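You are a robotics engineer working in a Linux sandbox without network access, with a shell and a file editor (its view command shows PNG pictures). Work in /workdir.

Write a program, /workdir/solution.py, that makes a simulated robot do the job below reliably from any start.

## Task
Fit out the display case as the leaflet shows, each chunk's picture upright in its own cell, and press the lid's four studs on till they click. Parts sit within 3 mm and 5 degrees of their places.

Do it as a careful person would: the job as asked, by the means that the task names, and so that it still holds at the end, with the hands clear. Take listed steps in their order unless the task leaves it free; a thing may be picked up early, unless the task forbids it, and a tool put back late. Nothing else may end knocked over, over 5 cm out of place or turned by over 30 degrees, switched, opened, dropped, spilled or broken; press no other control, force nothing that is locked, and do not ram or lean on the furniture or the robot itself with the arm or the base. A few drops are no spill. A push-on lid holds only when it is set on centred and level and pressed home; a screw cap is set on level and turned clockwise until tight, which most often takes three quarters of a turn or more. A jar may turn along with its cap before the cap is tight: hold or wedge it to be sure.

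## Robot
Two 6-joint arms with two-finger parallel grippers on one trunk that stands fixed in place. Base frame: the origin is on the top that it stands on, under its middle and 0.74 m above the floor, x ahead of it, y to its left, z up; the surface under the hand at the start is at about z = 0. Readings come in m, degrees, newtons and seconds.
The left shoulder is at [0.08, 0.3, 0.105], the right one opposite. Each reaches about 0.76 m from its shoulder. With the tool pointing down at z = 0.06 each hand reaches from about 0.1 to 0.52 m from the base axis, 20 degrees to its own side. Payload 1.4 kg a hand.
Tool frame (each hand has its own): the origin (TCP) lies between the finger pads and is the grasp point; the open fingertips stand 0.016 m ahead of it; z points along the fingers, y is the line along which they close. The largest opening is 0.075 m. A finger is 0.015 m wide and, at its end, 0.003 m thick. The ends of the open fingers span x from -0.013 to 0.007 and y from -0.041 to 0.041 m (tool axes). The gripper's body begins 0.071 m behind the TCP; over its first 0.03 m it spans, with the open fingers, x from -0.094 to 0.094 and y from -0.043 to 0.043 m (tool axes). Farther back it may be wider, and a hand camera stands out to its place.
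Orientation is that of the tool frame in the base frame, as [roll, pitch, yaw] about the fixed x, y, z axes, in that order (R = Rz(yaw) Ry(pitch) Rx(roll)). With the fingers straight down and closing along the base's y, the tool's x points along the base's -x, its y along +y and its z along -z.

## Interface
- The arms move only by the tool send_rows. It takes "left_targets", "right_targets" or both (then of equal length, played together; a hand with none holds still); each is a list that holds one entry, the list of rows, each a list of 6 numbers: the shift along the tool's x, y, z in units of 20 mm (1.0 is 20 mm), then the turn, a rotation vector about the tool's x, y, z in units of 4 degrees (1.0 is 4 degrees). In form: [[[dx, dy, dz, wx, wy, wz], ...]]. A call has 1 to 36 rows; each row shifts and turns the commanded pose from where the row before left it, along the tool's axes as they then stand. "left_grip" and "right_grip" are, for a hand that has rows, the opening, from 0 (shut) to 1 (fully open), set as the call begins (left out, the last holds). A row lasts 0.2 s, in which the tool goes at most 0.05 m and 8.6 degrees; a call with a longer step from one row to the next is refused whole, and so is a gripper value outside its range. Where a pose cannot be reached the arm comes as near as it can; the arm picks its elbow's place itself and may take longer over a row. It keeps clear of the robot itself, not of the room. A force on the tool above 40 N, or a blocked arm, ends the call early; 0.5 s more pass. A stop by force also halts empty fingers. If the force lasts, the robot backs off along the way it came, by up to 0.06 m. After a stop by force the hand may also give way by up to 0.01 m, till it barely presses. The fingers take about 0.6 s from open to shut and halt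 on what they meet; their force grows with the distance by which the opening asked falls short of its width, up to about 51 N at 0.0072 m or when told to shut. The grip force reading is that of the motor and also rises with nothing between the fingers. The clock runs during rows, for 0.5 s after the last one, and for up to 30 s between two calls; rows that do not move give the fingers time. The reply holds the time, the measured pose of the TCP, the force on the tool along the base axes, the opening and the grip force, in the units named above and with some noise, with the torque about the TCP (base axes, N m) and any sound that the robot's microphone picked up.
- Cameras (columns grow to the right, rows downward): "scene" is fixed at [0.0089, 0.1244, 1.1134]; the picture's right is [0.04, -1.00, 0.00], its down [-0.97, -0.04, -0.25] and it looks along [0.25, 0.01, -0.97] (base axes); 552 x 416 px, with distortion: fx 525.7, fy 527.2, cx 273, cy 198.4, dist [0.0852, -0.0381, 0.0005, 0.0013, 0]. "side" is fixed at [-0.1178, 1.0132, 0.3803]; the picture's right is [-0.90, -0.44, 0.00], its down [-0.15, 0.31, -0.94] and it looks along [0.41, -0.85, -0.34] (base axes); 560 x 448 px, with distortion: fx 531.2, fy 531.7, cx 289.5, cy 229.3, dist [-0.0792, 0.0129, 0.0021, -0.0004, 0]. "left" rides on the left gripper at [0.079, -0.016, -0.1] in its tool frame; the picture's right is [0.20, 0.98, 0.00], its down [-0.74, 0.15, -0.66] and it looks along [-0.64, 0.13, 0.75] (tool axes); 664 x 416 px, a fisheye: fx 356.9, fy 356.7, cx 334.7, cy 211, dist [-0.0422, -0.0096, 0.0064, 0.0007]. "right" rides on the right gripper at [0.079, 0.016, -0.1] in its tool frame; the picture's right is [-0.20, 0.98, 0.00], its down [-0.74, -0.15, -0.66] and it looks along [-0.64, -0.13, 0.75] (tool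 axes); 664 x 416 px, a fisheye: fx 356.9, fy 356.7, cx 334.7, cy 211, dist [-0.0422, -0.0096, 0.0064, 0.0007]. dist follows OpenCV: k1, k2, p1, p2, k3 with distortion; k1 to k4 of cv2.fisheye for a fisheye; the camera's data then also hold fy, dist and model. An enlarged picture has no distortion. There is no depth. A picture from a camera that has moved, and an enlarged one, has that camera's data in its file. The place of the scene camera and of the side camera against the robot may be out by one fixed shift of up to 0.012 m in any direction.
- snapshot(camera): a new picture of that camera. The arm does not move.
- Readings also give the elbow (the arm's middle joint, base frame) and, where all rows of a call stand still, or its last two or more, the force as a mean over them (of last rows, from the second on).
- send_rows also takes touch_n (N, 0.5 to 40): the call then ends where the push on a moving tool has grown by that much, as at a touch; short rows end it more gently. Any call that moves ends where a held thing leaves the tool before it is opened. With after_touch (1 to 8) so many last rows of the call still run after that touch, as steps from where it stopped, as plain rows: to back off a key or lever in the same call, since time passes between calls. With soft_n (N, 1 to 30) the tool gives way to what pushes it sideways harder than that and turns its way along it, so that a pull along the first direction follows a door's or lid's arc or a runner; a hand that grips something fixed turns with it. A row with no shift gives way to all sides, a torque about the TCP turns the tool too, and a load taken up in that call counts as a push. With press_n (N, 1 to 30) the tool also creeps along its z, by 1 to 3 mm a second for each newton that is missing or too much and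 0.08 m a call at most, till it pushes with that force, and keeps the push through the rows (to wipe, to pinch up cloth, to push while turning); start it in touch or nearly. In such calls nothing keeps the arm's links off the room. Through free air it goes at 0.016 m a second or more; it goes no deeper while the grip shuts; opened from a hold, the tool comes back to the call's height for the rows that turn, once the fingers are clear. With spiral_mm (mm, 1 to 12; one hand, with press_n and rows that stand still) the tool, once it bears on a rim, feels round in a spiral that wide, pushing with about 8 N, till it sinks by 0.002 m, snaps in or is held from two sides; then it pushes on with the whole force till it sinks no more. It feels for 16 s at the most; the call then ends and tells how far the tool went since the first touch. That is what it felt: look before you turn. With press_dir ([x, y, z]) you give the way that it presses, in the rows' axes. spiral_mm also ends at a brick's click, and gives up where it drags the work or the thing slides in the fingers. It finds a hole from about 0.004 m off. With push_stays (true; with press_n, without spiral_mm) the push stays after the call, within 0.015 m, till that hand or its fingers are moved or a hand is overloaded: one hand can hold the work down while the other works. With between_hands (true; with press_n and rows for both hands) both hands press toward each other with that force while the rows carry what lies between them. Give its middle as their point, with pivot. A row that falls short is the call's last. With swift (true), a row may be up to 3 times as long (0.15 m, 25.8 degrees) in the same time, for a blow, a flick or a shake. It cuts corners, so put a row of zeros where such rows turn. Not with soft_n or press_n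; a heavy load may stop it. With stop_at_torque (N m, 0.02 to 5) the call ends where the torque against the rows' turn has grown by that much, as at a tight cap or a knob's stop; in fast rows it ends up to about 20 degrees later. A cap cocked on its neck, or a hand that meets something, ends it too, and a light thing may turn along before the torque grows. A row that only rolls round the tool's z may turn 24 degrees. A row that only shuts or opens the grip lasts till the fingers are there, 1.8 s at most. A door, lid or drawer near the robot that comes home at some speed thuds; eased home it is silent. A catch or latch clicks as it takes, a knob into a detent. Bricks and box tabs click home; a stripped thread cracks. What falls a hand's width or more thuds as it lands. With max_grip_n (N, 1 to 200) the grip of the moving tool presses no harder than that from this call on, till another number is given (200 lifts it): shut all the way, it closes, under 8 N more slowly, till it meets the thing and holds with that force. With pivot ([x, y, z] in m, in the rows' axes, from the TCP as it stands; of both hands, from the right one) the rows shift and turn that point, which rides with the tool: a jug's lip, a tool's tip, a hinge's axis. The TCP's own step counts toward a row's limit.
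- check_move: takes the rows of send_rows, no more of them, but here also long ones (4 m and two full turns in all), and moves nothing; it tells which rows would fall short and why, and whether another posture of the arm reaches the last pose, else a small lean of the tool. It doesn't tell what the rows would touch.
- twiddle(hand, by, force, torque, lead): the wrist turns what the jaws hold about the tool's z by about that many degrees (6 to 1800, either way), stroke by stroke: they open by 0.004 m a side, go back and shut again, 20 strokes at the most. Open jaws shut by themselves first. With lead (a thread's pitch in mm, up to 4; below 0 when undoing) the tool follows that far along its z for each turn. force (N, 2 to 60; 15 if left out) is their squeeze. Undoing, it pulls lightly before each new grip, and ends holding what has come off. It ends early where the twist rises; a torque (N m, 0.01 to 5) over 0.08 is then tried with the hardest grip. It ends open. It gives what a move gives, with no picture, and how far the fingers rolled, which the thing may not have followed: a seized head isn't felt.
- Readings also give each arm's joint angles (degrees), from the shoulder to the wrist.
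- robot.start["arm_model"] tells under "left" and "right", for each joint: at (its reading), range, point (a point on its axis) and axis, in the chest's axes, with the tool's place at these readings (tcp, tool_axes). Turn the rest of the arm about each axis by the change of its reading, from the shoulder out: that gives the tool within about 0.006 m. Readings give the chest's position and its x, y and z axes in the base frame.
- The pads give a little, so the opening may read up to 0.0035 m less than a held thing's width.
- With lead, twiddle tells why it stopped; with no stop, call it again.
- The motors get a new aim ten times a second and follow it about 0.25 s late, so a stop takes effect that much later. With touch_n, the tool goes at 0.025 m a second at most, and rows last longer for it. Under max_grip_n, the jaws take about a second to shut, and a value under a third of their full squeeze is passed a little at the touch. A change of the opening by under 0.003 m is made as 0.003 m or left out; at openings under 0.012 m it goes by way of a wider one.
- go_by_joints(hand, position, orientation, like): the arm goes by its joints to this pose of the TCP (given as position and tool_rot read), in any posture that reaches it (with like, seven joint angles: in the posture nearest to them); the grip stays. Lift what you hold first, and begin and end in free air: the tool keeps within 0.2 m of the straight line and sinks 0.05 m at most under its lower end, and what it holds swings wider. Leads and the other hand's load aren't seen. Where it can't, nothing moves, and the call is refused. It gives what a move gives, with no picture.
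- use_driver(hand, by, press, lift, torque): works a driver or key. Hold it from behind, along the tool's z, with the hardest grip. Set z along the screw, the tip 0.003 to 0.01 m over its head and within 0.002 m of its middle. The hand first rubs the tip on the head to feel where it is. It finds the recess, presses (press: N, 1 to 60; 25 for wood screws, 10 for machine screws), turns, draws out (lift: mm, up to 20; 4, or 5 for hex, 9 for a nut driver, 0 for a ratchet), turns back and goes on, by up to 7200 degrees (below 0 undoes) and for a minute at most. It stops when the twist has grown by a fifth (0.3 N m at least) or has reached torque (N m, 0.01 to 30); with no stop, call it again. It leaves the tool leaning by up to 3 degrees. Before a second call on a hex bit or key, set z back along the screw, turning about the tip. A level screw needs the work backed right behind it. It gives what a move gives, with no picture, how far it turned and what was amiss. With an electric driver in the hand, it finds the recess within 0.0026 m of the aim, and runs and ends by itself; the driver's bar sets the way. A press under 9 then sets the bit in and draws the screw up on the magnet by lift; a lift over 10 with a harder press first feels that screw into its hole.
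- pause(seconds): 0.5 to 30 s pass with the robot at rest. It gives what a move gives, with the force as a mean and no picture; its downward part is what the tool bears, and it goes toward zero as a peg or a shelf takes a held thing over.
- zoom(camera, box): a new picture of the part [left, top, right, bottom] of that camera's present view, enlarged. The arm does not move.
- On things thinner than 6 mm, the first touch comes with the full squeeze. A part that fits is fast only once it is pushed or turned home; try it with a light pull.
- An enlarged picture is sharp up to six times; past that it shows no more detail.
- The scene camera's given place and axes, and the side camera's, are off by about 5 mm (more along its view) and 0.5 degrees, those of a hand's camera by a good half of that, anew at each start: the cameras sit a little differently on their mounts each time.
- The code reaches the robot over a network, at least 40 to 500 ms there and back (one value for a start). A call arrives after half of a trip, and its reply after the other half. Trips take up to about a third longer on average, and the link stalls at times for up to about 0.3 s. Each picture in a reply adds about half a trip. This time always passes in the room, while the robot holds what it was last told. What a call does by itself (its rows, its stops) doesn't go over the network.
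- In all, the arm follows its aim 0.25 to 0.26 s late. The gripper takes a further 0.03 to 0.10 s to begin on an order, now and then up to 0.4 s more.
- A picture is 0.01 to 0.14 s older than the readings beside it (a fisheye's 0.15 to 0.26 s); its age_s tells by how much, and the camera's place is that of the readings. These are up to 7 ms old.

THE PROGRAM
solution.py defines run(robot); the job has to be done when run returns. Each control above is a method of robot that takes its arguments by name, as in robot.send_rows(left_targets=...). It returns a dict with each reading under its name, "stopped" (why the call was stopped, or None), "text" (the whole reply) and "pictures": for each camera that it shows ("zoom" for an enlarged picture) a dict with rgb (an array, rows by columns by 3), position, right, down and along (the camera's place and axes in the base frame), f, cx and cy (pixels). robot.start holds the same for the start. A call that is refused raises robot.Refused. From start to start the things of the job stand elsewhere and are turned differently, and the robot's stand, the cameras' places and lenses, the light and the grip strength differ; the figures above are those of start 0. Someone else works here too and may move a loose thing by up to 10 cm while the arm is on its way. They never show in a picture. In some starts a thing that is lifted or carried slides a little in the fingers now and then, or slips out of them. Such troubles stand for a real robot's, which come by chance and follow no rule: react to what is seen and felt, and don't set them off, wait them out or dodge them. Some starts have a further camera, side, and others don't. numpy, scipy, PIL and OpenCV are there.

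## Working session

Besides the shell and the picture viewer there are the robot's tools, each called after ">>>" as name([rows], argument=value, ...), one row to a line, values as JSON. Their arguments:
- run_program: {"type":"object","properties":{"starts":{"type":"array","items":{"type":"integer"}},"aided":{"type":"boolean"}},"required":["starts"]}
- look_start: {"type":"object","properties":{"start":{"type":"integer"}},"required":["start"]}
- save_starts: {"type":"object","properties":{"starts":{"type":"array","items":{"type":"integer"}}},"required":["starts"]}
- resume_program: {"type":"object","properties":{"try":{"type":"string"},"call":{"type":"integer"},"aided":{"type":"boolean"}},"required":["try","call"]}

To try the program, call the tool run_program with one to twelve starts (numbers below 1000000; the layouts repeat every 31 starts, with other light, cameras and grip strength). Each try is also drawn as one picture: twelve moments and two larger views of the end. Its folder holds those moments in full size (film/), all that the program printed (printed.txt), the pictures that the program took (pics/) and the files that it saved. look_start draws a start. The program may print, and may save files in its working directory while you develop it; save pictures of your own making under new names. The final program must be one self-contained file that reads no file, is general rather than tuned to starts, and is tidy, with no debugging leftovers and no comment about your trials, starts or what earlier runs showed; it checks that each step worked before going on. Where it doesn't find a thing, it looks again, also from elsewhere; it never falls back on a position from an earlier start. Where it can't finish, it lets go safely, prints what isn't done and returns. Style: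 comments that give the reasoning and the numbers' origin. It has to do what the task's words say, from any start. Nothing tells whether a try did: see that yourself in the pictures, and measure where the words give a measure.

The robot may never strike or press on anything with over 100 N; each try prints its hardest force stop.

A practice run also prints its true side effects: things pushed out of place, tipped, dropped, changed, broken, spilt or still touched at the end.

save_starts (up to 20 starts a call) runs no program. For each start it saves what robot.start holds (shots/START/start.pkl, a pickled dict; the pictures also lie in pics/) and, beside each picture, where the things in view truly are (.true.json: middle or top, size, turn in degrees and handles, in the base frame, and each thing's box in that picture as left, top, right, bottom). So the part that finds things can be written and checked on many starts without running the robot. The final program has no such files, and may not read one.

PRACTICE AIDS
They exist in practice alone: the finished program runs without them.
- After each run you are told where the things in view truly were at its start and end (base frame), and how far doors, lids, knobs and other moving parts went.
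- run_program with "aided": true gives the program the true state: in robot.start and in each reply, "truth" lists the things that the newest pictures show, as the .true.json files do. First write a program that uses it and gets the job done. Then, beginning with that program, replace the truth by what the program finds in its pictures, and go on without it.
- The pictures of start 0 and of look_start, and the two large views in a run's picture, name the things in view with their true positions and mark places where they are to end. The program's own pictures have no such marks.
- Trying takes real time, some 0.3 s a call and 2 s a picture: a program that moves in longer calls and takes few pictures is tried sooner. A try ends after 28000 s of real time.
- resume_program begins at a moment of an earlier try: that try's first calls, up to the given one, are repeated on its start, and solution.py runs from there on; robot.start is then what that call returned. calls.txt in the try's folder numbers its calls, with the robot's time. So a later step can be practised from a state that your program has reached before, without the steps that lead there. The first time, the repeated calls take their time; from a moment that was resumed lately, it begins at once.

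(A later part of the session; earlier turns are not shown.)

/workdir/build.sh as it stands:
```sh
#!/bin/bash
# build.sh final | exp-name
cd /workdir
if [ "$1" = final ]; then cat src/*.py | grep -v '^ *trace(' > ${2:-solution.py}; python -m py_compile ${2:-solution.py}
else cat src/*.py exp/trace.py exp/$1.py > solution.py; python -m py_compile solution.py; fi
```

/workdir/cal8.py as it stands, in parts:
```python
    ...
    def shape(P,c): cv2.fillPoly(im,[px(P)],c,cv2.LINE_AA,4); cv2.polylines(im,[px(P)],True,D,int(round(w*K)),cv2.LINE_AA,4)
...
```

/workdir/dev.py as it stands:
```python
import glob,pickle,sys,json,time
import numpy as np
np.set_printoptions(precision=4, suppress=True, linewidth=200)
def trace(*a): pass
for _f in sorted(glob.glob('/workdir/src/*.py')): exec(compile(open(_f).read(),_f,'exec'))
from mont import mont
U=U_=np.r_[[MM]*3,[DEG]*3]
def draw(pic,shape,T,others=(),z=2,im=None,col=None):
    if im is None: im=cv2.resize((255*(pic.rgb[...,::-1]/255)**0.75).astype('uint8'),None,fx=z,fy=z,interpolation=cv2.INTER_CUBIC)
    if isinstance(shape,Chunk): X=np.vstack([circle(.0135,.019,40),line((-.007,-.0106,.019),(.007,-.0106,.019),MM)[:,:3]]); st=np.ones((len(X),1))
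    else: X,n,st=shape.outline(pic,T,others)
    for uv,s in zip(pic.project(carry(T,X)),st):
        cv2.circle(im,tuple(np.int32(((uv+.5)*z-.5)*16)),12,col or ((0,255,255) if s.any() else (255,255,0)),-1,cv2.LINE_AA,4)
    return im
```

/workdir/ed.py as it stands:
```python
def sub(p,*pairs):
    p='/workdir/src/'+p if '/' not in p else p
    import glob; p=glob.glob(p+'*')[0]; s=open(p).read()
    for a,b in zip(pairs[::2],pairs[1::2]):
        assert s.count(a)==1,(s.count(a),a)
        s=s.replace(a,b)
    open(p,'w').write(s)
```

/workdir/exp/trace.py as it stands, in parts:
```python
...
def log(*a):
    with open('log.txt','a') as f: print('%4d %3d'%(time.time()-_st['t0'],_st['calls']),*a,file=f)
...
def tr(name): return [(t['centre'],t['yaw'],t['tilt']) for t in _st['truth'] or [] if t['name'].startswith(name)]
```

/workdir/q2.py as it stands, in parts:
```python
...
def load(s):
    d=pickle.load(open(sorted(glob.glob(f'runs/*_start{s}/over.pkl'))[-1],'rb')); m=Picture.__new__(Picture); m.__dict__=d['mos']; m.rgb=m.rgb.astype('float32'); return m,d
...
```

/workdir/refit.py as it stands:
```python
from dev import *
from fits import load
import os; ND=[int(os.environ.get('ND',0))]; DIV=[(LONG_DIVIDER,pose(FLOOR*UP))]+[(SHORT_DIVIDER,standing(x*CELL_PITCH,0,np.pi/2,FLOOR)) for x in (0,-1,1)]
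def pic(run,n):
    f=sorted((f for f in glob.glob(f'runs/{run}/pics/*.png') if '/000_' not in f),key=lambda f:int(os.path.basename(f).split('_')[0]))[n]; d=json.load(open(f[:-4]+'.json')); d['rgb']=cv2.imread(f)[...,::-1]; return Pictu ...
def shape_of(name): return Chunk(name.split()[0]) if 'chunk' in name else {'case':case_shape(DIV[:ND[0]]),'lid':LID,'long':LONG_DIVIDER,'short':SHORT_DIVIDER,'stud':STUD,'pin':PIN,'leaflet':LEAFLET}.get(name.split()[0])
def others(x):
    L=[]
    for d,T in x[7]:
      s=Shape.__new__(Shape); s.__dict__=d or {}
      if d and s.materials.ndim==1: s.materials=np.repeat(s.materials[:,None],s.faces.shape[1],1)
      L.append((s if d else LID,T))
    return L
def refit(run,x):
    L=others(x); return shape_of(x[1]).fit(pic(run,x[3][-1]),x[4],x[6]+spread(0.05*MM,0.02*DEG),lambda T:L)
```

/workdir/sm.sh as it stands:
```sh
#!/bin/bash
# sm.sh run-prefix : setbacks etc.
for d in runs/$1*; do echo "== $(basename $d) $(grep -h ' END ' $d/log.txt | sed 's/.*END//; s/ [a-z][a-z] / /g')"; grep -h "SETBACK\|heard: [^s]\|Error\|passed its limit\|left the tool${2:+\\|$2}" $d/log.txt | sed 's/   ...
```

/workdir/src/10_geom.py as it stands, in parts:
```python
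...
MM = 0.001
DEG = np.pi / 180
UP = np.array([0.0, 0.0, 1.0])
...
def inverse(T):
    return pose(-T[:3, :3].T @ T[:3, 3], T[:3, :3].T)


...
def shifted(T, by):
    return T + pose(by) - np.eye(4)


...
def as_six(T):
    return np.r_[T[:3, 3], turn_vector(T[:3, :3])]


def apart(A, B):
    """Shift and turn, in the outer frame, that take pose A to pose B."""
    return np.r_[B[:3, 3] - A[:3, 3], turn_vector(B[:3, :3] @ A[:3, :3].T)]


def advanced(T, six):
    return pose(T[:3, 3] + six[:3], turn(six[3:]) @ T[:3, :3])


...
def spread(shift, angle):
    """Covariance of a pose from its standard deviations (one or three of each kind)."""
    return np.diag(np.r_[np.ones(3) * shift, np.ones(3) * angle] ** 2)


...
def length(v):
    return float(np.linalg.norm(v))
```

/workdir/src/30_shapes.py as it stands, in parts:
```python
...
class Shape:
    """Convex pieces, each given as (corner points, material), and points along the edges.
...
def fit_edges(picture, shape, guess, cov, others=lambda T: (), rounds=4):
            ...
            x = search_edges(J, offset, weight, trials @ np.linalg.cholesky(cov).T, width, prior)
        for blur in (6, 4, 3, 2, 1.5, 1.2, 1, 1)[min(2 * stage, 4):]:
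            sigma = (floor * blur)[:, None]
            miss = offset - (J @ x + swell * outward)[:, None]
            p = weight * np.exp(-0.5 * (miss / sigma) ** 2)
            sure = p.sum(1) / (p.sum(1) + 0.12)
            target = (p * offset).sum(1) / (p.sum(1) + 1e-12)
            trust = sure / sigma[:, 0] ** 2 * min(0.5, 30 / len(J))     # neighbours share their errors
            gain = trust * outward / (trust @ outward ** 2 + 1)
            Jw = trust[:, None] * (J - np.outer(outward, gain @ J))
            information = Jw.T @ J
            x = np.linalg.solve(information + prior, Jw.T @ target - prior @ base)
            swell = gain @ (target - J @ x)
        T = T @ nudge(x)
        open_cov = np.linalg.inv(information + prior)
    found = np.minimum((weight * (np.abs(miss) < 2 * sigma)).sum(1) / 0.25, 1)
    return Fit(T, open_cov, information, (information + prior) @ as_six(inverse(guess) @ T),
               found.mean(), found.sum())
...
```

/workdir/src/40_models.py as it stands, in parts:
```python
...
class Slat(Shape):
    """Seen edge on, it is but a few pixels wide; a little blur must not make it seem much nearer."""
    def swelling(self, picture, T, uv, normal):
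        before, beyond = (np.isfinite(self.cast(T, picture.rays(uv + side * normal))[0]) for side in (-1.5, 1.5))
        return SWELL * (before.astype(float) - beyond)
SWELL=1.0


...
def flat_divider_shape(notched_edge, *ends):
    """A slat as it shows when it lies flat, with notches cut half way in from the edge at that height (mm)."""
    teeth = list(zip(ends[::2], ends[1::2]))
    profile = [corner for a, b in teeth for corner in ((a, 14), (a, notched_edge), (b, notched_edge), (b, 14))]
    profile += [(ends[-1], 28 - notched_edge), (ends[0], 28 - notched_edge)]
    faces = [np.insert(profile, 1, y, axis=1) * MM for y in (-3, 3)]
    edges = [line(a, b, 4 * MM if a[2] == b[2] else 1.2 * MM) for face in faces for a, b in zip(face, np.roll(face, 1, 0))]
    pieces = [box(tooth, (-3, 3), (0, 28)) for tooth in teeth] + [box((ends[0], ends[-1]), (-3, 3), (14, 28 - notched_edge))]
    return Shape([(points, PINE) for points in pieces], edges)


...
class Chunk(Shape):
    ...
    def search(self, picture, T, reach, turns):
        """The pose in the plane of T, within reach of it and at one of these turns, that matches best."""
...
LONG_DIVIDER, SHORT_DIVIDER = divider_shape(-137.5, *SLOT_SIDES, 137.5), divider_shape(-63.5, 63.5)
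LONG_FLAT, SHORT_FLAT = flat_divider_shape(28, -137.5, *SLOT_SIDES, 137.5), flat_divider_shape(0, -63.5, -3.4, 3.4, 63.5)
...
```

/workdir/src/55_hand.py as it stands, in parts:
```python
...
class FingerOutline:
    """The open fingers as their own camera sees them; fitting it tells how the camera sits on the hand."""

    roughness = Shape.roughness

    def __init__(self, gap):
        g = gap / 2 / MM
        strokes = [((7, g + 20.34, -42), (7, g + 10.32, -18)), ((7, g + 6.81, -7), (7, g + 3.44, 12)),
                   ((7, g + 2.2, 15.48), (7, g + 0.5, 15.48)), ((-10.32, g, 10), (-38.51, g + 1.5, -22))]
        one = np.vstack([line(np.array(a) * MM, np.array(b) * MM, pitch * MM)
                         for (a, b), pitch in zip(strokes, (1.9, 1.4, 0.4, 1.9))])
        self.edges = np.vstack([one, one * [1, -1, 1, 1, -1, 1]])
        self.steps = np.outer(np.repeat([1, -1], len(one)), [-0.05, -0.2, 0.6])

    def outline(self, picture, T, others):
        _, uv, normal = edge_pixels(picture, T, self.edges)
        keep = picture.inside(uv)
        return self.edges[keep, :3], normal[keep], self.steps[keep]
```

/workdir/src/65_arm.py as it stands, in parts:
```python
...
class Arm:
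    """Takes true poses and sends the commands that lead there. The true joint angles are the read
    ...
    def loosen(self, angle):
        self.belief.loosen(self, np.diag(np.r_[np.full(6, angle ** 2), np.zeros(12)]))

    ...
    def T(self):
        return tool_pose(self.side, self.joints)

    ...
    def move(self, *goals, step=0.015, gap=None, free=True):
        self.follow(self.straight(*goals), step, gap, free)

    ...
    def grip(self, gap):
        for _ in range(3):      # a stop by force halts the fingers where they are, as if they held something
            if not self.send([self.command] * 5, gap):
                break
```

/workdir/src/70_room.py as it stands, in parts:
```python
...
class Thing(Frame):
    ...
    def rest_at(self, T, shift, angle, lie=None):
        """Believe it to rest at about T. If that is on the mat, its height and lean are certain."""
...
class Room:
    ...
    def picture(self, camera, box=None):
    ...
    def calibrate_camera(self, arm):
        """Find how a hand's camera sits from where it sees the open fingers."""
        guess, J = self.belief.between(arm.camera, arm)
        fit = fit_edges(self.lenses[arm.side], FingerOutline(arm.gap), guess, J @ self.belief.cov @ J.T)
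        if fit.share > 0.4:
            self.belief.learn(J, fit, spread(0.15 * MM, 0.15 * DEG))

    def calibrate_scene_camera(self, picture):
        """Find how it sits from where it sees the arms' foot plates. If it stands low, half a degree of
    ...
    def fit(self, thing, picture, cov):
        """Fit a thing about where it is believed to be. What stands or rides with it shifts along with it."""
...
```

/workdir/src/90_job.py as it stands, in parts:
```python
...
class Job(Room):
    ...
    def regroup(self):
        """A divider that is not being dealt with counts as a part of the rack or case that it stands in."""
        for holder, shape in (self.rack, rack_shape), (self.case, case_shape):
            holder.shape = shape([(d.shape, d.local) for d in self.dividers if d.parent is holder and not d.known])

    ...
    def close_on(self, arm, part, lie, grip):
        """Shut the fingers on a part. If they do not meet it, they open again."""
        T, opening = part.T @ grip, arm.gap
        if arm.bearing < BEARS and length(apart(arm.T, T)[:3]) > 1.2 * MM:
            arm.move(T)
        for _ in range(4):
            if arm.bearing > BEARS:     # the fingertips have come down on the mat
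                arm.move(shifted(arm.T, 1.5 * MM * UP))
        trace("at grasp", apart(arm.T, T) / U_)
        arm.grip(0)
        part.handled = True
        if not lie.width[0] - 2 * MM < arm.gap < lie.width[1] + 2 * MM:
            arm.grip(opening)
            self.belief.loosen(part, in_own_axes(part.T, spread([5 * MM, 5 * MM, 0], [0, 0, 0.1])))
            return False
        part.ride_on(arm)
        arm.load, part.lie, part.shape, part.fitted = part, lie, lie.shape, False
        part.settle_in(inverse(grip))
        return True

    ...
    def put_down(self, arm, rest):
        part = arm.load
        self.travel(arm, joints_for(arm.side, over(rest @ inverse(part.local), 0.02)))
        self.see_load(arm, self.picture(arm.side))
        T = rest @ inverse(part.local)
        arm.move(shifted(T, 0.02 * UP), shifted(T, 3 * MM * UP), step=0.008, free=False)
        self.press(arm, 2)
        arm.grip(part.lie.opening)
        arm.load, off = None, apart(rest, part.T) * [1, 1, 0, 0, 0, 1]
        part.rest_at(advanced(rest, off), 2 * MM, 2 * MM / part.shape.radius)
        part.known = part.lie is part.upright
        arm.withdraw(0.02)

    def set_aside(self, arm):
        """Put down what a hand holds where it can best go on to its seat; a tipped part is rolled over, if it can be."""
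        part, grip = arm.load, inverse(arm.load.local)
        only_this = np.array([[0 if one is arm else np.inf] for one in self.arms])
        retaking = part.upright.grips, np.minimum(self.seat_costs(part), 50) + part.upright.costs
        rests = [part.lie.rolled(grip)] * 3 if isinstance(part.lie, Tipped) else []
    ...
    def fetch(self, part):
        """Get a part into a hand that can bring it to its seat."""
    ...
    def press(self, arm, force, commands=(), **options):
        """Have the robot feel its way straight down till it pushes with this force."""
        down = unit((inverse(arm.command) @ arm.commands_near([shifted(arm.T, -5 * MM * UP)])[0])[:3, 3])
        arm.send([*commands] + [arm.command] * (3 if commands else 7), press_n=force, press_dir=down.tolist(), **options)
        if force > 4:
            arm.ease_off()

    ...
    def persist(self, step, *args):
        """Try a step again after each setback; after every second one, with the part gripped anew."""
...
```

```bash
cd /workdir && export OMP_NUM_THREADS=1 PYTHONPATH=.:$PYTHONPATH; cat > sw2.py <<'E'
from refit import *
import dev,re
np.set_printoptions(precision=1,suppress=True,linewidth=200)
for run in sys.argv[1:]:
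    D=load(run); want=[]; k=0
    for l in open(f'runs/{run}/log.txt'):
        if ' meeting ' in l: k=1
        if k==1 and "_grip': 0.4}" in l: k=2
        m=re.search(r'fit#(\d+) \w+ divider.*(left|right)',l)
        if m and k==2: want.append(int(m.group(1))); k=0
    for n in want:
        x=D[n]; L=others(x); P=pic(run,x[3][-1]); o=[]
        for sh in (SHORT_DIVIDER,SHORT_FLAT) if x[1][0]=='s' else (LONG_DIVIDER,LONG_FLAT):
          sh.__class__=Slat
          for s in 0,1:
            dev.SWELL=s; f=sh.fit(P,x[4],x[6],lambda T:L)
            o.append('%s %.2f sd %.1f'%((as_six(inverse(x[4])@f.T)/U)[:3],f.share,np.sqrt(f.cov[2,2])/MM))
        print(run,n,'prior %.0f'%(np.sqrt(x[6][2,2])/MM),' | '.join(o))
E
python sw2.py 066_start84 037_start84 039_start95 043_start103 057_start124 064_start140; grep -n "def ride_on" -B25 -A30 src/60_belief.py | sed -n 1,75p; sed -n 1,95p src/70_room.py
```

```text
066_start84 102 prior 8 [-5.9  0.6 -7.8] 0.66 sd 4.3 | [-3.7 -0.2  1.2] 0.68 sd 6.6 | [-7.8  1.3 15.9] 0.60 sd 4.8 | [-3.4 -0.4  1.6] 0.80 sd 6.8
066_start84 124 prior 4 [-2.8 -6.3 -1.2] 0.51 sd 4.0 | [-2.4 -6.6 -1.3] 0.51 sd 4.1 | [-3.  -5.5  7.1] 0.48 sd 2.7 | [ 1.6 -7.3  1.3] 0.61 sd 4.0
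066_start84 131 prior 3 [-4.6 -2.  -1.4] 0.48 sd 3.3 | [-4.8 -2.2 -1.4] 0.45 sd 3.3 | [-1.6 -1.5  5.2] 0.58 sd 2.7 | [-5.2 -2.6  1. ] 0.62 sd 3.2
066_start84 155 prior 3 [-2.3 15.8  1.5] 1.00 sd 2.2 | [-3.2 15.8  3.3] 1.00 sd 2.9 | [ 0.1 -3.7 -0.9] 0.12 sd 3.0 | [ 0.2 -3.4 -0.8] 0.12 sd 3.0
066_start84 160 prior 4 [-2.5  3.5 -1. ] 0.84 sd 3.7 | [-2.5  3.5 -0.8] 0.82 sd 3.9 | [-2.8  4.1  5.9] 0.85 sd 3.0 | [-1.4  3.2  2.8] 0.96 sd 3.8
066_start84 179 prior 3 [-4.4  6.   1.3] 0.98 sd 2.3 | [-4.1  6.   0.8] 0.98 sd 2.7 | [-3.3  6.   1.8] 0.98 sd 2.6 | [-2.4  5.9  1.2] 0.99 sd 2.8
066_start84 183 prior 3 [-4.2  0.3 -1.3] 0.82 sd 2.7 | [-4.2  0.3 -1.4] 0.82 sd 2.8 | [-3.2  0.7  3.1] 0.79 sd 2.4 | [-1.8 -0.1  1.2] 0.92 sd 2.8
066_start84 187 prior 3 [-3.  -0.5 -0.9] 0.79 sd 2.6 | [-2.8 -0.6 -1. ] 0.79 sd 2.6 | [-2.3 -0.2  2.4] 0.79 sd 2.3 | [-1.3 -0.9  0.9] 0.91 sd 2.6
066_start84 206 prior 3 [1.6 1.  0.6] 0.89 sd 2.4 | [1.4 1.1 0.7] 0.89 sd 2.5 | [2.1 1.6 3.6] 0.83 sd 2.1 | [3.6 1.1 2.4] 0.88 sd 2.3
066_start84 211 prior 3 [-0.9 -0.5 -0.2] 0.78 sd 2.3 | [-0.7 -0.6 -0.3] 0.80 sd 2.3 | [ 0.2 -0.1  3.1] 0.80 sd 2.0 | [ 1.5 -0.8  1. ] 0.82 sd 2.2
037_start84 74 prior 5 [-2.  -6.4 -6.2] 0.63 sd 1.3 | [-2.2 -6.3 -5.8] 0.63 sd 1.5 | [-2.  -6.4 -6. ] 0.60 sd 2.0 | [-2.3 -6.2 -5.2] 0.58 sd 2.6
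039_start95 111 prior 4 [ 5.4  3.4 -2.4] 0.76 sd 2.1 | [ 5.2  3.5 -2.7] 0.73 sd 2.2 | [ 3.6  3.4 -2.2] 0.72 sd 2.7 | [ 3.4  3.4 -2.4] 0.71 sd 2.8
039_start95 125 prior 5 [ 0.4  1.1 -0. ] 0.92 sd 2.5 | [ 0.3  1.2 -0.3] 0.92 sd 2.6 | [-0.1  1.1 -0.1] 0.79 sd 2.7 | [-0.1  1.1 -0.1] 0.79 sd 3.0
043_start103 52 prior 6 [ 4.3 -4.6 -2.7] 0.70 sd 2.3 | [ 2.2 -4.6 -4.2] 0.70 sd 3.1 | [ 1.3 -4.8 -1.3] 0.86 sd 2.7 | [ 0.6 -4.8 -2.7] 0.83 sd 4.2
057_start124 102 prior 5 [ 0.2 -1.5  0.7] 0.69 sd 2.1 | [ 0.8 -1.8  0.4] 0.67 sd 3.7 | [-1.1 -1.3  2.3] 0.67 sd 2.9 | [ 0.6 -1.8  0.3] 0.70 sd 3.6
064_start140 176 prior 3 [ 2.1 -3.2 -2.3] 0.74 sd 2.8 | [ 4.  -3.3 -1.1] 0.80 sd 3.1 | [ 2.  -3.2 -1.9] 0.89 sd 2.9 | [ 5.3 -3.4 -0.9] 0.89 sd 3.1
57-    @property
58-    def T(self):
59-        return self.locate()[0]
60-
61-    def locate(self):
62-        T, J = self.parent.locate()
63-        J = adjoint(inverse(self.local)) @ J
64-        J[:, self.span] += np.eye(6)
65-        return T @ self.local, J
66-
67-    def correct(self, change):
68-        self.local = self.local @ nudge(change)
69-
70-    def loosen(self, shift, angle):
71-        self.belief.loosen(self, spread(shift, angle))
72-
73-    def assume(self, frame, T, shift, angle):
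74-        """Take it as known, to within so much, that it lies at pose T in another frame."""
75-        (believed, J), information = self.belief.between(frame, self), np.linalg.inv(spread(shift, angle))
76-        self.belief.learn(J, Fit(T, None, information, information @ as_six(inverse(believed) @ T)), 0)
77-
78-    def reset(self, parent, local, cov):
79-        self.parent, self.local = parent, local
80-        self.belief.loosen(self, cov, keep=0.0)
81-
82:    def ride_on(self, parent):
83-        self.local, J = self.belief.between(parent, self)
84-        self.parent = parent
85-        change = np.eye(len(self.belief.cov))
86-        change[self.span] = J
87-        self.belief.cov = change @ self.belief.cov @ change.T
88-
89-
# ---------------------------------------------------------------- the room: looking, and keeping clear

class Thing(Frame):
    """A thing on the table. How it is searched for: stencil, the height and reach of that, the grid's
    pitch, the turns to try, and the share of its outline that must show for it to count as seen."""

    stencil, level, reach, pitch, yaws, enough = None, 0.0, 0.2, 5 * MM, (0.0,), 0.55
    vague = 1.2         # how far off the stencil's best place may be, in pitches
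    least = 20          # with fewer edge points, a find may be a stretch of some other thing
    leeway = 0.0        # how much less of its outline will do where it is expected
    lie = upright = None
    favour = 0.05       # the lead in that share that it is given for being upright
    handled = False     # once it has been handled, it may lie in any way and on anything

    def __init__(self, belief, name, shape):
        super().__init__(belief, belief, np.eye(4), np.eye(6))
        self.name, self.shape, self.known, self.in_doubt = name, shape, False, False

    def rest_at(self, T, shift, angle, lie=None):
        """Believe it to rest at about T. If that is on the mat, its height and lean are certain."""
        if lie:
            self.lie, self.shape = lie, lie.shape
        height, lean = 0.2 * MM, 0.001
        if carry(T, self.shape.corners)[:, 2].min() > MM or np.abs(T[2, :3]).max() < np.cos(DEG):
            across = np.sqrt(self.shape.radius ** 2 - (self.shape.high - self.shape.middle) ** 2)
            height, lean = 5 * MM, np.minimum(8 * MM / across, (3 if self.lie is self.upright else 10) * DEG)
        self.reset(self.belief, T, in_own_axes(T, spread([shift, shift, height], [0, 0, angle])) + spread(0, lean))

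    def guesses(self, picture, area):
        return sweep(picture, self.stencil, self.level, self.reach, self.pitch, self.yaws, area)

    def homes(self):
        """Poses in or on other things where it may have stayed."""
        return []

    def shows_colour(self, picture, T):
        """Whether the picture has its colour where an outline was found at T."""
        return True

    def could_be(self, picture, T, share, others):
        """Whether it may truly lie at T, among these other solids, if that share of its outline shows there."""
        return True

    def confirm(self, picture):
        """Settle what its outline leaves open."""

    def surroundings(self):
        return self.T[:2, 3] + np.array([[-1], [1]]) * (0.15 + self.reach)


class Case(Thing):
    stencil, level, yaws, least = staticmethod(case_stencil), RIM, np.arange(0, 180, 4) * DEG, 120
    enough, leeway = 0.5, 0.15      # glare on the lid may wash out all but its outer edges

    def guesses(self, picture, area):
        """From above it looks the same either way round, so its front is taken to face as it did."""
        return [T if T[:3, 0] @ self.T[:3, 0] > 0 else T @ HALF_TURN for T in super().guesses(picture, area)]

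    def homes(self):
        return [self.T] * self.known

    def could_be(self, picture, T, share, others):
        """With its dividers in, it fits fairly well one cell further along, too; a move takes better proof than that."""
        return not self.known or share > 0.75 or length(apart(self.T, T)[:2]) < 0.03


class Rack(Thing):
    stencil, level, pitch, yaws, enough = staticmethod(rack_stencil), 0.0325, 4 * MM, np.arange(0, 360, 5) * DEG, 0.5
    least = 60

    def guesses(self, picture, area):
        """But for the long divider's ends, it looks the same the other way round."""
        for T in super().guesses(picture, area):
            yield from (T, T @ standing(0, RACK_SEATS[3][1, 3], np.pi))


class Pin(Thing):
    least = 40

    def __init__(self, case, place):
        super().__init__(case.belief, "pin", PIN)
        self.parent, self.place = case, pose(place)
        self.forget()

    def forget(self):
        """Believe it to be where it belongs on the case, whatever earlier pictures seemed to show."""
        self.reset(self.parent, self.place, spread(0.2 * MM, 0.1 * DEG))


class Leaflet(Thing):
    stencil, reach, yaws, enough, vague = staticmethod(leaflet_stencil), 0.25, np.arange(-40, 41, 2) * DEG, 0.52, 4
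    least = 60

    def guesses(self, picture, area):
        """The foot of the back wall looks much the same, but has no mat beyond its ends."""
```

```bash
cd /workdir && export OMP_NUM_THREADS=1 PYTHONPATH=.:$PYTHONPATH; python - <<'E'
from ed import sub
sub('40','''        return SWELL * (before.astype(float) - beyond)
SWELL=1.0
''','''        return before.astype(float) - beyond
''','''(14, 28 - notched_edge))]
    return Shape(''','''(14, 28 - notched_edge))]
    return Slat(''')
sub('55','    roughness = Shape.roughness\n','    roughness, swelling = Shape.roughness, Shape.swelling\n')
sub('30','''            gain = trust * outward / (trust @ outward ** 2 + 1)
''','''            gain = trust * outward / (trust @ outward ** 2 + 1)         # the swell is fitted along with the pose
''')
sub('90','''            arm.grip(opening)
            self.belief.loosen(part,''','''            arm.grip(opening)
            arm.loosen(0.5 * DEG)       # what misled me may have led me to correct the arm wrongly, too
            self.belief.loosen(part,''','''        self.press(arm, 2)
        arm.grip(part.lie.opening)
        arm.load, off = None, apart(rest, part.T) * [1, 1, 0, 0, 0, 1]
        part.rest_at(advanced(rest, off), 2 * MM, 2 * MM / part.shape.radius)
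        part.known = part.lie is part.upright
        arm.withdraw(0.02)
''','''        self.press(arm, 2)
        on_edge = part in self.dividers and part.lie is part.upright
        if on_edge:         # barely open, the fingers keep it from toppling till it has stopped rocking
            arm.grip(arm.gap + 5 * MM)
        arm.grip(part.lie.opening)
        arm.load, off = None, apart(rest, part.T) * [1, 1, 0, 0, 0, 1]
        part.rest_at(advanced(rest, off), 2 * MM, 2 * MM / part.shape.radius)
        part.known = part.lie is part.upright
        arm.withdraw(0.02)
        if on_edge:
            part.known = self.fit(part, self.picture(arm.side), spread(MM, DEG)).share > 0.65
''')
E
cat > exp/e18.py <<'E'
# dividers only: each is stood on the mat a few times; one is knocked over; one is dropped
import traceback
_rng=np.random.default_rng(int(time.time()*1000)%100000)
_w=Arm.withdraw; _k={'on':False}
def withdraw(self,rise):
    if _k['on'] and not self.load and self.T[2,3]<0.045:
        _k['on']=False; log('KNOCK'); T=self.T; s=_rng.choice([-1,1])
        self.move(shifted(T,0.008*UP),shifted(T,0.008*UP+s*0.018*T[:3,1]),shifted(T,0.02*UP+s*0.018*T[:3,1]),shifted(T,0.02*UP)); rise=0
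    return _w(self,rise)
Arm.withdraw=withdraw
def aside(job,part,knock):
    if part.parent is job.rack: part.known=True; job.regroup()
    arm=job.fetch(part); _k['on']=knock; job.set_aside(arm); log('STOOD',part.name,part.known,sorted(tr(part.name[:4]),key=lambda x:length(x[0]-part.T[:3,3]))[:1])
def run(robot):
    try:
        job=Job(robot); job.calibrate_scene_camera(job.lenses["scene"])
        for arm in job.arms: job.calibrate_camera(arm)
        job.persist(job.survey); job.persist(job.find_front)
        for k,part in enumerate(job.dividers[:3]):
            for j in range(3): job.persist(aside,job,part,j==2 and k<2)
            job.persist(job.install,part)
        log('DONE')
    except Exception: log(traceback.format_exc())
E
./build.sh e18
```

```text
(no output)
```

>>> run_program(starts=[84,152,155,156,157,105], aided=true)

```text
start 84: the program ran to its end; ended at 814 s after 338 calls; force stops 0; side effects: none; picture: runs/067_start84/film.png
truly, at the start (base frame, m): display case middle [0.233, -0.118, 0.024], turned 107.0 degrees; long divider middle [0.32, 0.235, 0.019], turned -90.0 degrees; short divider middle [0.224, 0.235, 0.019], turned -90.0 degrees; short divider middle [0.256, 0.235, 0.019], turned -90.0 degrees; short divider middle [0.288, 0.235, 0.019], turned -90.0 degrees; red painted chunk middle [0.319, -0.649, 0.01], turned -67.0 degrees; yellow painted chunk middle [0.169, -0.488, 0.01], turned 144.0 degrees; blue painted chunk middle [0.187, -0.642, 0.01], turned -128.0 degrees; pink painted chunk middle [0.3, -0.463, 0.01], turned 2.0 degrees; green painted chunk middle [0.52, -0.304, 0.01], turned -99.0 degrees; black painted chunk middle [0.403, -0.263, 0.01], turned -121.0 degrees; orange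 painted chunk middle [0.323, -0.4, 0.01], turned 0.0 degrees; purple painted chunk middle [0.407, -0.1, 0.01], turned -45.0 degrees; clear lid middle [0.506, -0.544, 0.012], turned 122.0 degrees; press stud middle [0.087, 0.103, 0.008], turned 179.0 degrees; press stud middle [0.577, 0.275, 0.008], turned -14.0 degrees
truly, at the end (base frame, m): display case middle [0.233, -0.118, 0.024], turned 107.0 degrees; long divider middle [0.233, -0.118, 0.022], turned -73.0 degrees; short divider middle [0.223, 0.235, 0.019], turned -90.0 degrees; short divider middle [0.252, -0.184, 0.022], turned -163.0 degrees; short divider middle [0.232, -0.118, 0.022], turned -163.0 degrees; red painted chunk middle [0.319, -0.649, 0.01], turned -67.0 degrees; yellow painted chunk middle [0.169, -0.488, 0.01], turned 144.0 degrees; blue painted chunk middle [0.187, -0.642, 0.01], turned -128.0 degrees; pink painted chunk middle [0.3, -0.463, 0.01], turned 2.0 degrees; green painted chunk middle [0.52, -0.304, 0.01], turned -99.0 degrees; black painted chunk middle [0.403, -0.263, 0.01], turned -121.0 degrees; orange painted chunk middle [0.323, -0.4, 0.01], turned 0.0 degrees; purple painted chunk middle [0.407, -0.1, 0.01], turned -45.0 degrees; clear lid middle [0.506, -0.544, 0.012], turned 122.0 degrees; press stud middle [0.087, 0.103, 0.008], turned 179.0 degrees; press stud middle [0.577, 0.275, 0.008], turned -14.0 degrees

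start 152: the program ran to its end; ended at 3170 s after 1264 calls; force stops 0; side effects: case short2 is still touched; picture: runs/067_start152/film.png
truly, at the start (base frame, m): display case middle [0.338, 0.2, 0.024], turned -90.0 degrees; long divider middle [0.318, 0.584, 0.019], turned -67.0 degrees; short divider middle [0.23, 0.546, 0.019], turned -67.0 degrees; short divider middle [0.26, 0.559, 0.019], turned -67.0 degrees; short divider middle [0.289, 0.572, 0.019], turned -67.0 degrees; red painted chunk middle [0.132, 0.081, 0.01], turned -36.0 degrees; yellow painted chunk middle [0.268, -0.153, 0.01], turned -120.0 degrees; blue painted chunk middle [0.338, 0.0, 0.01], turned 75.0 degrees; pink painted chunk middle [0.227, 0.299, 0.01], turned 21.0 degrees; green painted chunk middle [0.436, -0.175, 0.01], turned -94.0 degrees; black painted chunk middle [0.101, -0.179, 0.01], turned 73.0 degrees; orange painted chunk middle [0.299, -0.085, 0.01], turned 79.0 degrees; purple painted chunk middle [0.484, 0.103, 0.01], turned 40.0 degrees; clear lid middle [0.576, -0.123, 0.012], turned -92.0 degrees; press stud middle [0.444, 0.364, 0.008], turned 68.0 degrees; press stud middle [0.287, 0.412, 0.008], turned 53.0 degrees
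truly, at the end (base frame, m): display case middle [0.33, 0.199, 0.024], turned -89.0 degrees; long divider middle [0.33, 0.199, 0.022], turned 91.0 degrees; short divider middle [0.229, 0.546, 0.019], turned -67.0 degrees; short divider middle [0.259, 0.559, 0.019], turned -67.0 degrees; short divider middle [0.33, 0.205, 0.05], turned -179.0 degrees; red painted chunk middle [0.132, 0.081, 0.01], turned -36.0 degrees; yellow painted chunk middle [0.268, -0.153, 0.01], turned -120.0 degrees; blue painted chunk middle [0.338, 0.0, 0.01], turned 75.0 degrees; pink painted chunk middle [0.227, 0.299, 0.01], turned 21.0 degrees; green painted chunk middle [0.436, -0.175, 0.01], turned -94.0 degrees; black painted chunk middle [0.101, -0.179, 0.01], turned 73.0 degrees; orange painted chunk middle [0.299, -0.085, 0.01], turned 79.0 degrees; purple painted chunk middle [0.484, 0.103, 0.01], turned 40.0 degrees; clear lid middle [0.576, -0.123, 0.012], turned -92.0 degrees; press stud middle [0.444, 0.364, 0.008], turned 68.0 degrees; press stud middle [0.287, 0.412, 0.008], turned 53.0 degrees

start 155: the program ran to its end; ended at 348 s after 166 calls; force stops 0; side effects: case long is still touched; picture: runs/067_start155/film.png
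truly, at the start (base frame, m): display case middle [0.363, 0.103, 0.024], turned -176.0 degrees; long divider middle [0.249, 0.432, 0.019], turned -110.0 degrees; short divider middle [0.159, 0.465, 0.019], turned -110.0 degrees; short divider middle [0.189, 0.454, 0.019], turned -110.0 degrees; short divider middle [0.219, 0.443, 0.019], turned -110.0 degrees; red painted chunk middle [0.191, 0.226, 0.01], turned -88.0 degrees; yellow painted chunk middle [0.093, 0.0, 0.01], turned 175.0 degrees; blue painted chunk middle [0.348, -0.129, 0.01], turned 149.0 degrees; pink painted chunk middle [0.434, 0.325, 0.01], turned 30.0 degrees; green painted chunk middle [0.15, -0.174, 0.01], turned 97.0 degrees; black painted chunk middle [0.329, -0.037, 0.01], turned 19.0 degrees; orange painted chunk middle [0.321, -0.21, 0.01], turned -28.0 degrees; purple painted chunk middle [0.228, -0.159, 0.01], turned 4.0 degrees; clear lid middle [0.559, -0.132, 0.012], turned -2.0 degrees; press stud middle [0.098, 0.561, 0.008], turned 155.0 degrees; press stud middle [0.407, 0.451, 0.008], turned -112.0 degrees
truly, at the end (base frame, m): display case middle [0.363, 0.103, 0.024], turned -176.0 degrees; long divider middle [0.339, 0.108, 0.092], turned 4.0 degrees; short divider middle [0.159, 0.465, 0.019], turned -110.0 degrees; short divider middle [0.189, 0.454, 0.019], turned -110.0 degrees; short divider middle [0.219, 0.443, 0.019], turned -110.0 degrees; red painted chunk middle [0.191, 0.226, 0.01], turned -88.0 degrees; yellow painted chunk middle [0.093, 0.0, 0.01], turned 175.0 degrees; blue painted chunk middle [0.348, -0.129, 0.01], turned 149.0 degrees; pink painted chunk middle [0.434, 0.325, 0.01], turned 30.0 degrees; green painted chunk middle [0.15, -0.174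, 0.01], turned 97.0 degrees; black painted chunk middle [0.329, -0.037, 0.01], turned 19.0 degrees; orange painted chunk middle [0.321, -0.21, 0.01], turned -28.0 degrees; clear lid middle [0.559, -0.132, 0.012], turned -2.0 degrees; press stud middle [0.098, 0.561, 0.008], turned 155.0 degrees; press stud middle [0.407, 0.451, 0.008], turned -112.0 degrees; press stud middle [0.317, 0.211, 0.008], turned -36.0 degrees

start 156: the program ran to its end; ended at 1254 s after 502 calls; force stops 0; side effects: none; picture: runs/067_start156/film.png
truly, at the start (base frame, m): display case middle [0.324, 0.163, 0.024], turned 95.0 degrees; long divider middle [0.276, 0.564, 0.019], turned -72.0 degrees; short divider middle [0.185, 0.535, 0.019], turned -72.0 degrees; short divider middle [0.215, 0.545, 0.019], turned -72.0 degrees; short divider middle [0.246, 0.555, 0.019], turned -72.0 degrees; red painted chunk middle [0.346, -0.095, 0.01], turned 104.0 degrees; yellow painted chunk middle [0.403, -0.307, 0.01], turned 31.0 degrees; blue painted chunk middle [0.127, -0.156, 0.01], turned -120.0 degrees; pink painted chunk middle [0.147, 0.204, 0.01], turned 130.0 degrees; green painted chunk middle [0.461, 0.051, 0.01], turned -102.0 degrees; black painted chunk middle [0.097, 0.061, 0.01], turned -80.0 degrees; orange painted chunk middle [0.376, -0.229, 0.01], turned 106.0 degrees; purple painted chunk middle [0.182, 0.075, 0.01], turned -81.0 degrees; clear lid middle [0.557, -0.104, 0.012], turned -175.0 degrees; press stud middle [0.46, 0.257, 0.008], turned 160.0 degrees; press stud middle [0.172, 0.362, 0.008], turned 110.0 degrees
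truly, at the end (base frame, m): display case middle [0.323, 0.163, 0.024], turned 95.0 degrees; long divider middle [0.323, 0.163, 0.022], turned -85.0 degrees; short divider middle [0.129, 0.434, 0.003], turned -31.0 degrees; short divider middle [0.324, 0.163, 0.022], turned -175.0 degrees; short divider middle [0.329, 0.095, 0.022], turned -175.0 degrees; red painted chunk middle [0.346, -0.095, 0.01], turned 104.0 degrees; yellow painted chunk middle [0.403, -0.307, 0.01], turned 31.0 degrees; blue painted chunk middle [0.127, -0.156, 0.01], turned -120.0 degrees; pink painted chunk middle [0.147, 0.204, 0.01], turned 130.0 degrees; green painted chunk middle [0.461, 0.051, 0.01], turned -102.0 degrees; black painted chunk middle [0.097, 0.061, 0.01], turned -80.0 degrees; orange painted chunk middle [0.376, -0.229, 0.01], turned 106.0 degrees; purple painted chunk middle [0.182, 0.075, 0.01], turned -81.0 degrees; clear lid middle [0.557, -0.104, 0.012], turned -175.0 degrees; press stud middle [0.46, 0.257, 0.008], turned 160.0 degrees; press stud middle [0.172, 0.362, 0.008], turned 110.0 degrees

start 157: the program ran to its end; ended at 651 s after 353 calls; force stops 0; side effects: none; picture: runs/067_start157/film.png
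truly, at the start (base frame, m): display case middle [0.325, -0.19, 0.024], turned 101.0 degrees; long divider middle [0.336, 0.135, 0.019], turned -72.0 degrees; short divider middle [0.245, 0.105, 0.019], turned -72.0 degrees; short divider middle [0.275, 0.115, 0.019], turned -72.0 degrees; short divider middle [0.306, 0.125, 0.019], turned -72.0 degrees; red painted chunk middle [0.277, -0.436, 0.01], turned -55.0 degrees; yellow painted chunk middle [0.095, -0.608, 0.01], turned -172.0 degrees; blue painted chunk middle [0.333, -0.546, 0.01], turned -15.0 degrees; pink painted chunk middle [0.177, -0.464, 0.01], turned 157.0 degrees; green painted chunk middle [0.125, -0.353, 0.01], turned 84.0 degrees; black painted chunk middle [0.468, -0.327, 0.01], turned 15.0 degrees; orange painted chunk middle [0.521, -0.574, 0.01], turned -161.0 degrees; purple painted chunk middle [0.436, -0.656, 0.01], turned 129.0 degrees; clear lid middle [0.529, -0.454, 0.012], turned -177.0 degrees; press stud middle [0.218, 0.009, 0.008], turned 19.0 degrees; press stud middle [0.141, -0.047, 0.008], turned -63.0 degrees
truly, at the end (base frame, m): display case middle [0.325, -0.189, 0.024], turned 101.0 degrees; long divider middle [0.324, -0.189, 0.022], turned -79.0 degrees; short divider middle [0.245, 0.105, 0.019], turned -72.0 degrees; short divider middle [0.337, -0.256, 0.022], turned -169.0 degrees; short divider middle [0.324, -0.189, 0.022], turned 11.0 degrees; red painted chunk middle [0.277, -0.436, 0.01], turned -55.0 degrees; yellow painted chunk middle [0.095, -0.608, 0.01], turned -172.0 degrees; blue painted chunk middle [0.333, -0.546, 0.01], turned -15.0 degrees; pink painted chunk middle [0.177, -0.464, 0.01], turned 157.0 degrees; green painted chunk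 middle [0.125, -0.353, 0.01], turned 84.0 degrees; black painted chunk middle [0.468, -0.327, 0.01], turned 15.0 degrees; orange painted chunk middle [0.521, -0.574, 0.01], turned -161.0 degrees; purple painted chunk middle [0.436, -0.656, 0.01], turned 129.0 degrees; clear lid middle [0.529, -0.454, 0.012], turned -177.0 degrees; press stud middle [0.218, 0.009, 0.008], turned 19.0 degrees; press stud middle [0.14, -0.047, 0.008], turned -63.0 degrees

start 105: the program ran to its end; ended at 530 s after 293 calls; force stops 0; side effects: none; picture: runs/067_start105/film.png
truly, at the start (base frame, m): display case middle [0.367, 0.193, 0.024], turned -76.0 degrees; long divider middle [0.227, 0.39, 0.019], turned -95.0 degrees; short divider middle [0.131, 0.398, 0.019], turned -95.0 degrees; short divider middle [0.163, 0.395, 0.019], turned -95.0 degrees; short divider middle [0.195, 0.392, 0.019], turned -95.0 degrees; red painted chunk middle [0.129, 0.079, 0.01], turned -90.0 degrees; yellow painted chunk middle [0.135, 0.146, 0.01], turned 35.0 degrees; blue painted chunk middle [0.31, -0.043, 0.01], turned 79.0 degrees; pink painted chunk middle [0.139, 0.251, 0.01], turned -70.0 degrees; green painted chunk middle [0.214, -0.148, 0.01], turned -29.0 degrees; black painted chunk middle [0.308, -0.214, 0.01], turned -22.0 degrees; orange painted chunk middle [0.241, -0.017, 0.01], turned 83.0 degrees; purple painted chunk middle [0.186, -0.063, 0.01], turned 57.0 degrees; clear lid middle [0.622, -0.146, 0.012], turned -100.0 degrees; press stud middle [0.397, 0.658, 0.008], turned -110.0 degrees; press stud middle [0.43, 0.434, 0.008], turned 120.0 degrees
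truly, at the end (base frame, m): display case middle [0.366, 0.193, 0.024], turned -76.0 degrees; long divider middle [0.366, 0.193, 0.022], turned -76.0 degrees; short divider middle [0.131, 0.398, 0.019], turned -95.0 degrees; short divider middle [0.35, 0.259, 0.022], turned -166.0 degrees; short divider middle [0.366, 0.193, 0.022], turned -166.0 degrees; red painted chunk middle [0.129, 0.079, 0.01], turned -90.0 degrees; yellow painted chunk middle [0.135, 0.146, 0.01], turned 35.0 degrees; blue painted chunk middle [0.31, -0.043, 0.01], turned 79.0 degrees; pink painted chunk middle [0.139, 0.251, 0.01], turned -70.0 degrees; green painted chunk middle [0.214, -0.148, 0.01], turned -29.0 degrees; black painted chunk middle [0.308, -0.214, 0.01], turned -22.0 degrees; orange painted chunk middle [0.241, -0.017, 0.01], turned 83.0 degrees; purple painted chunk middle [0.186, -0.063, 0.01], turned 57.0 degrees; clear lid middle [0.622, -0.146, 0.012], turned -100.0 degrees; press stud middle [0.397, 0.658, 0.008], turned -110.0 degrees; press stud middle [0.43, 0.434, 0.008], turned 120.0 degrees
```

```bash
cd /workdir && ./sm.sh 067 "" 22 2>&1 | cut -c1-220 | head -150
```

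```text
== 067_start105 
 192 99 SETBACK#1 the long divider cannot be fitted as it is held @ place bring
== 067_start152 
 212 102 SETBACK#1 the long divider cannot be fitted as it is held @ place bring
 378 197 SETBACK#3 the short divider 1 was not where it had been @ place fetch take_up take sight_part expect
 407 216 SETBACK#4 the short divider 1 cannot be fitted as it is held @ place bring
 632 300 SETBACK#5 the short divider 1 did not go down into its slots @ place slot_in
 if time.time()-_st['t0']>LIMIT: raise TimeoutError('too long')
TimeoutError: too long
== 067_start155 
 357 164 SETBACK#1 the long divider did not go down into its slots @ place slot_in
 360 166 SETBACK#2 the long divider cannot be fitted as it is held @ place bring
 362 166 SETBACK#3 there is no spot to put the long divider on @ set_aside
 362 166 SETBACK#4 the long divider cannot be fitted as it is held @ place bring
 363 166 SETBACK#5 there is no spot to put the long divider on @ set_aside
 363 166 SETBACK#6 the long divider cannot be fitted as it is held @ place bring
 364 166 SETBACK#7 there is no spot to put the long divider on @ set_aside
 364 166 SETBACK#8 the long divider cannot be fitted as it is held @ place bring
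 365 166 SETBACK#9 there is no spot to put the long divider on @ set_aside
 365 166 SETBACK#10 the long divider cannot be fitted as it is held @ place bring
 366 166 SETBACK#11 there is no spot to put the long divider on @ set_aside
 366 166 SETBACK#12 the long divider cannot be fitted as it is held @ place bring
 368 166 SETBACK#13 there is no spot to put the long divider on @ set_aside
 368 166 SETBACK#14 the long divider cannot be fitted as it is held @ place bring
 369 166 SETBACK#15 there is no spot to put the long divider on @ set_aside
 369 166 SETBACK#16 the long divider cannot be fitted as it is held @ place bring
== 067_start156 
 91 26 SETBACK#1 the rack was not where it had been @ aside fetch take_up take sight_part sight expect
 211 87 SETBACK#2 the long divider was not where it had been @ place fetch take_up take sight_part sight
 217 89 SETBACK#3 the long divider was not where it had been @ place fetch take_up take sight_part sight expect
 380 153 SETBACK#4 the long divider did not go down into its slots @ place slot_in
 539 218 SETBACK#6 the left arm was held up @ set_aside put_down move follow
 675 277 SETBACK#7 the long divider did not go down into its slots @ place slot_in
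== 067_start157 
 218 118 SETBACK#1 the fingers missed the long divider @ place fetch take_up take
== 067_start84 
```

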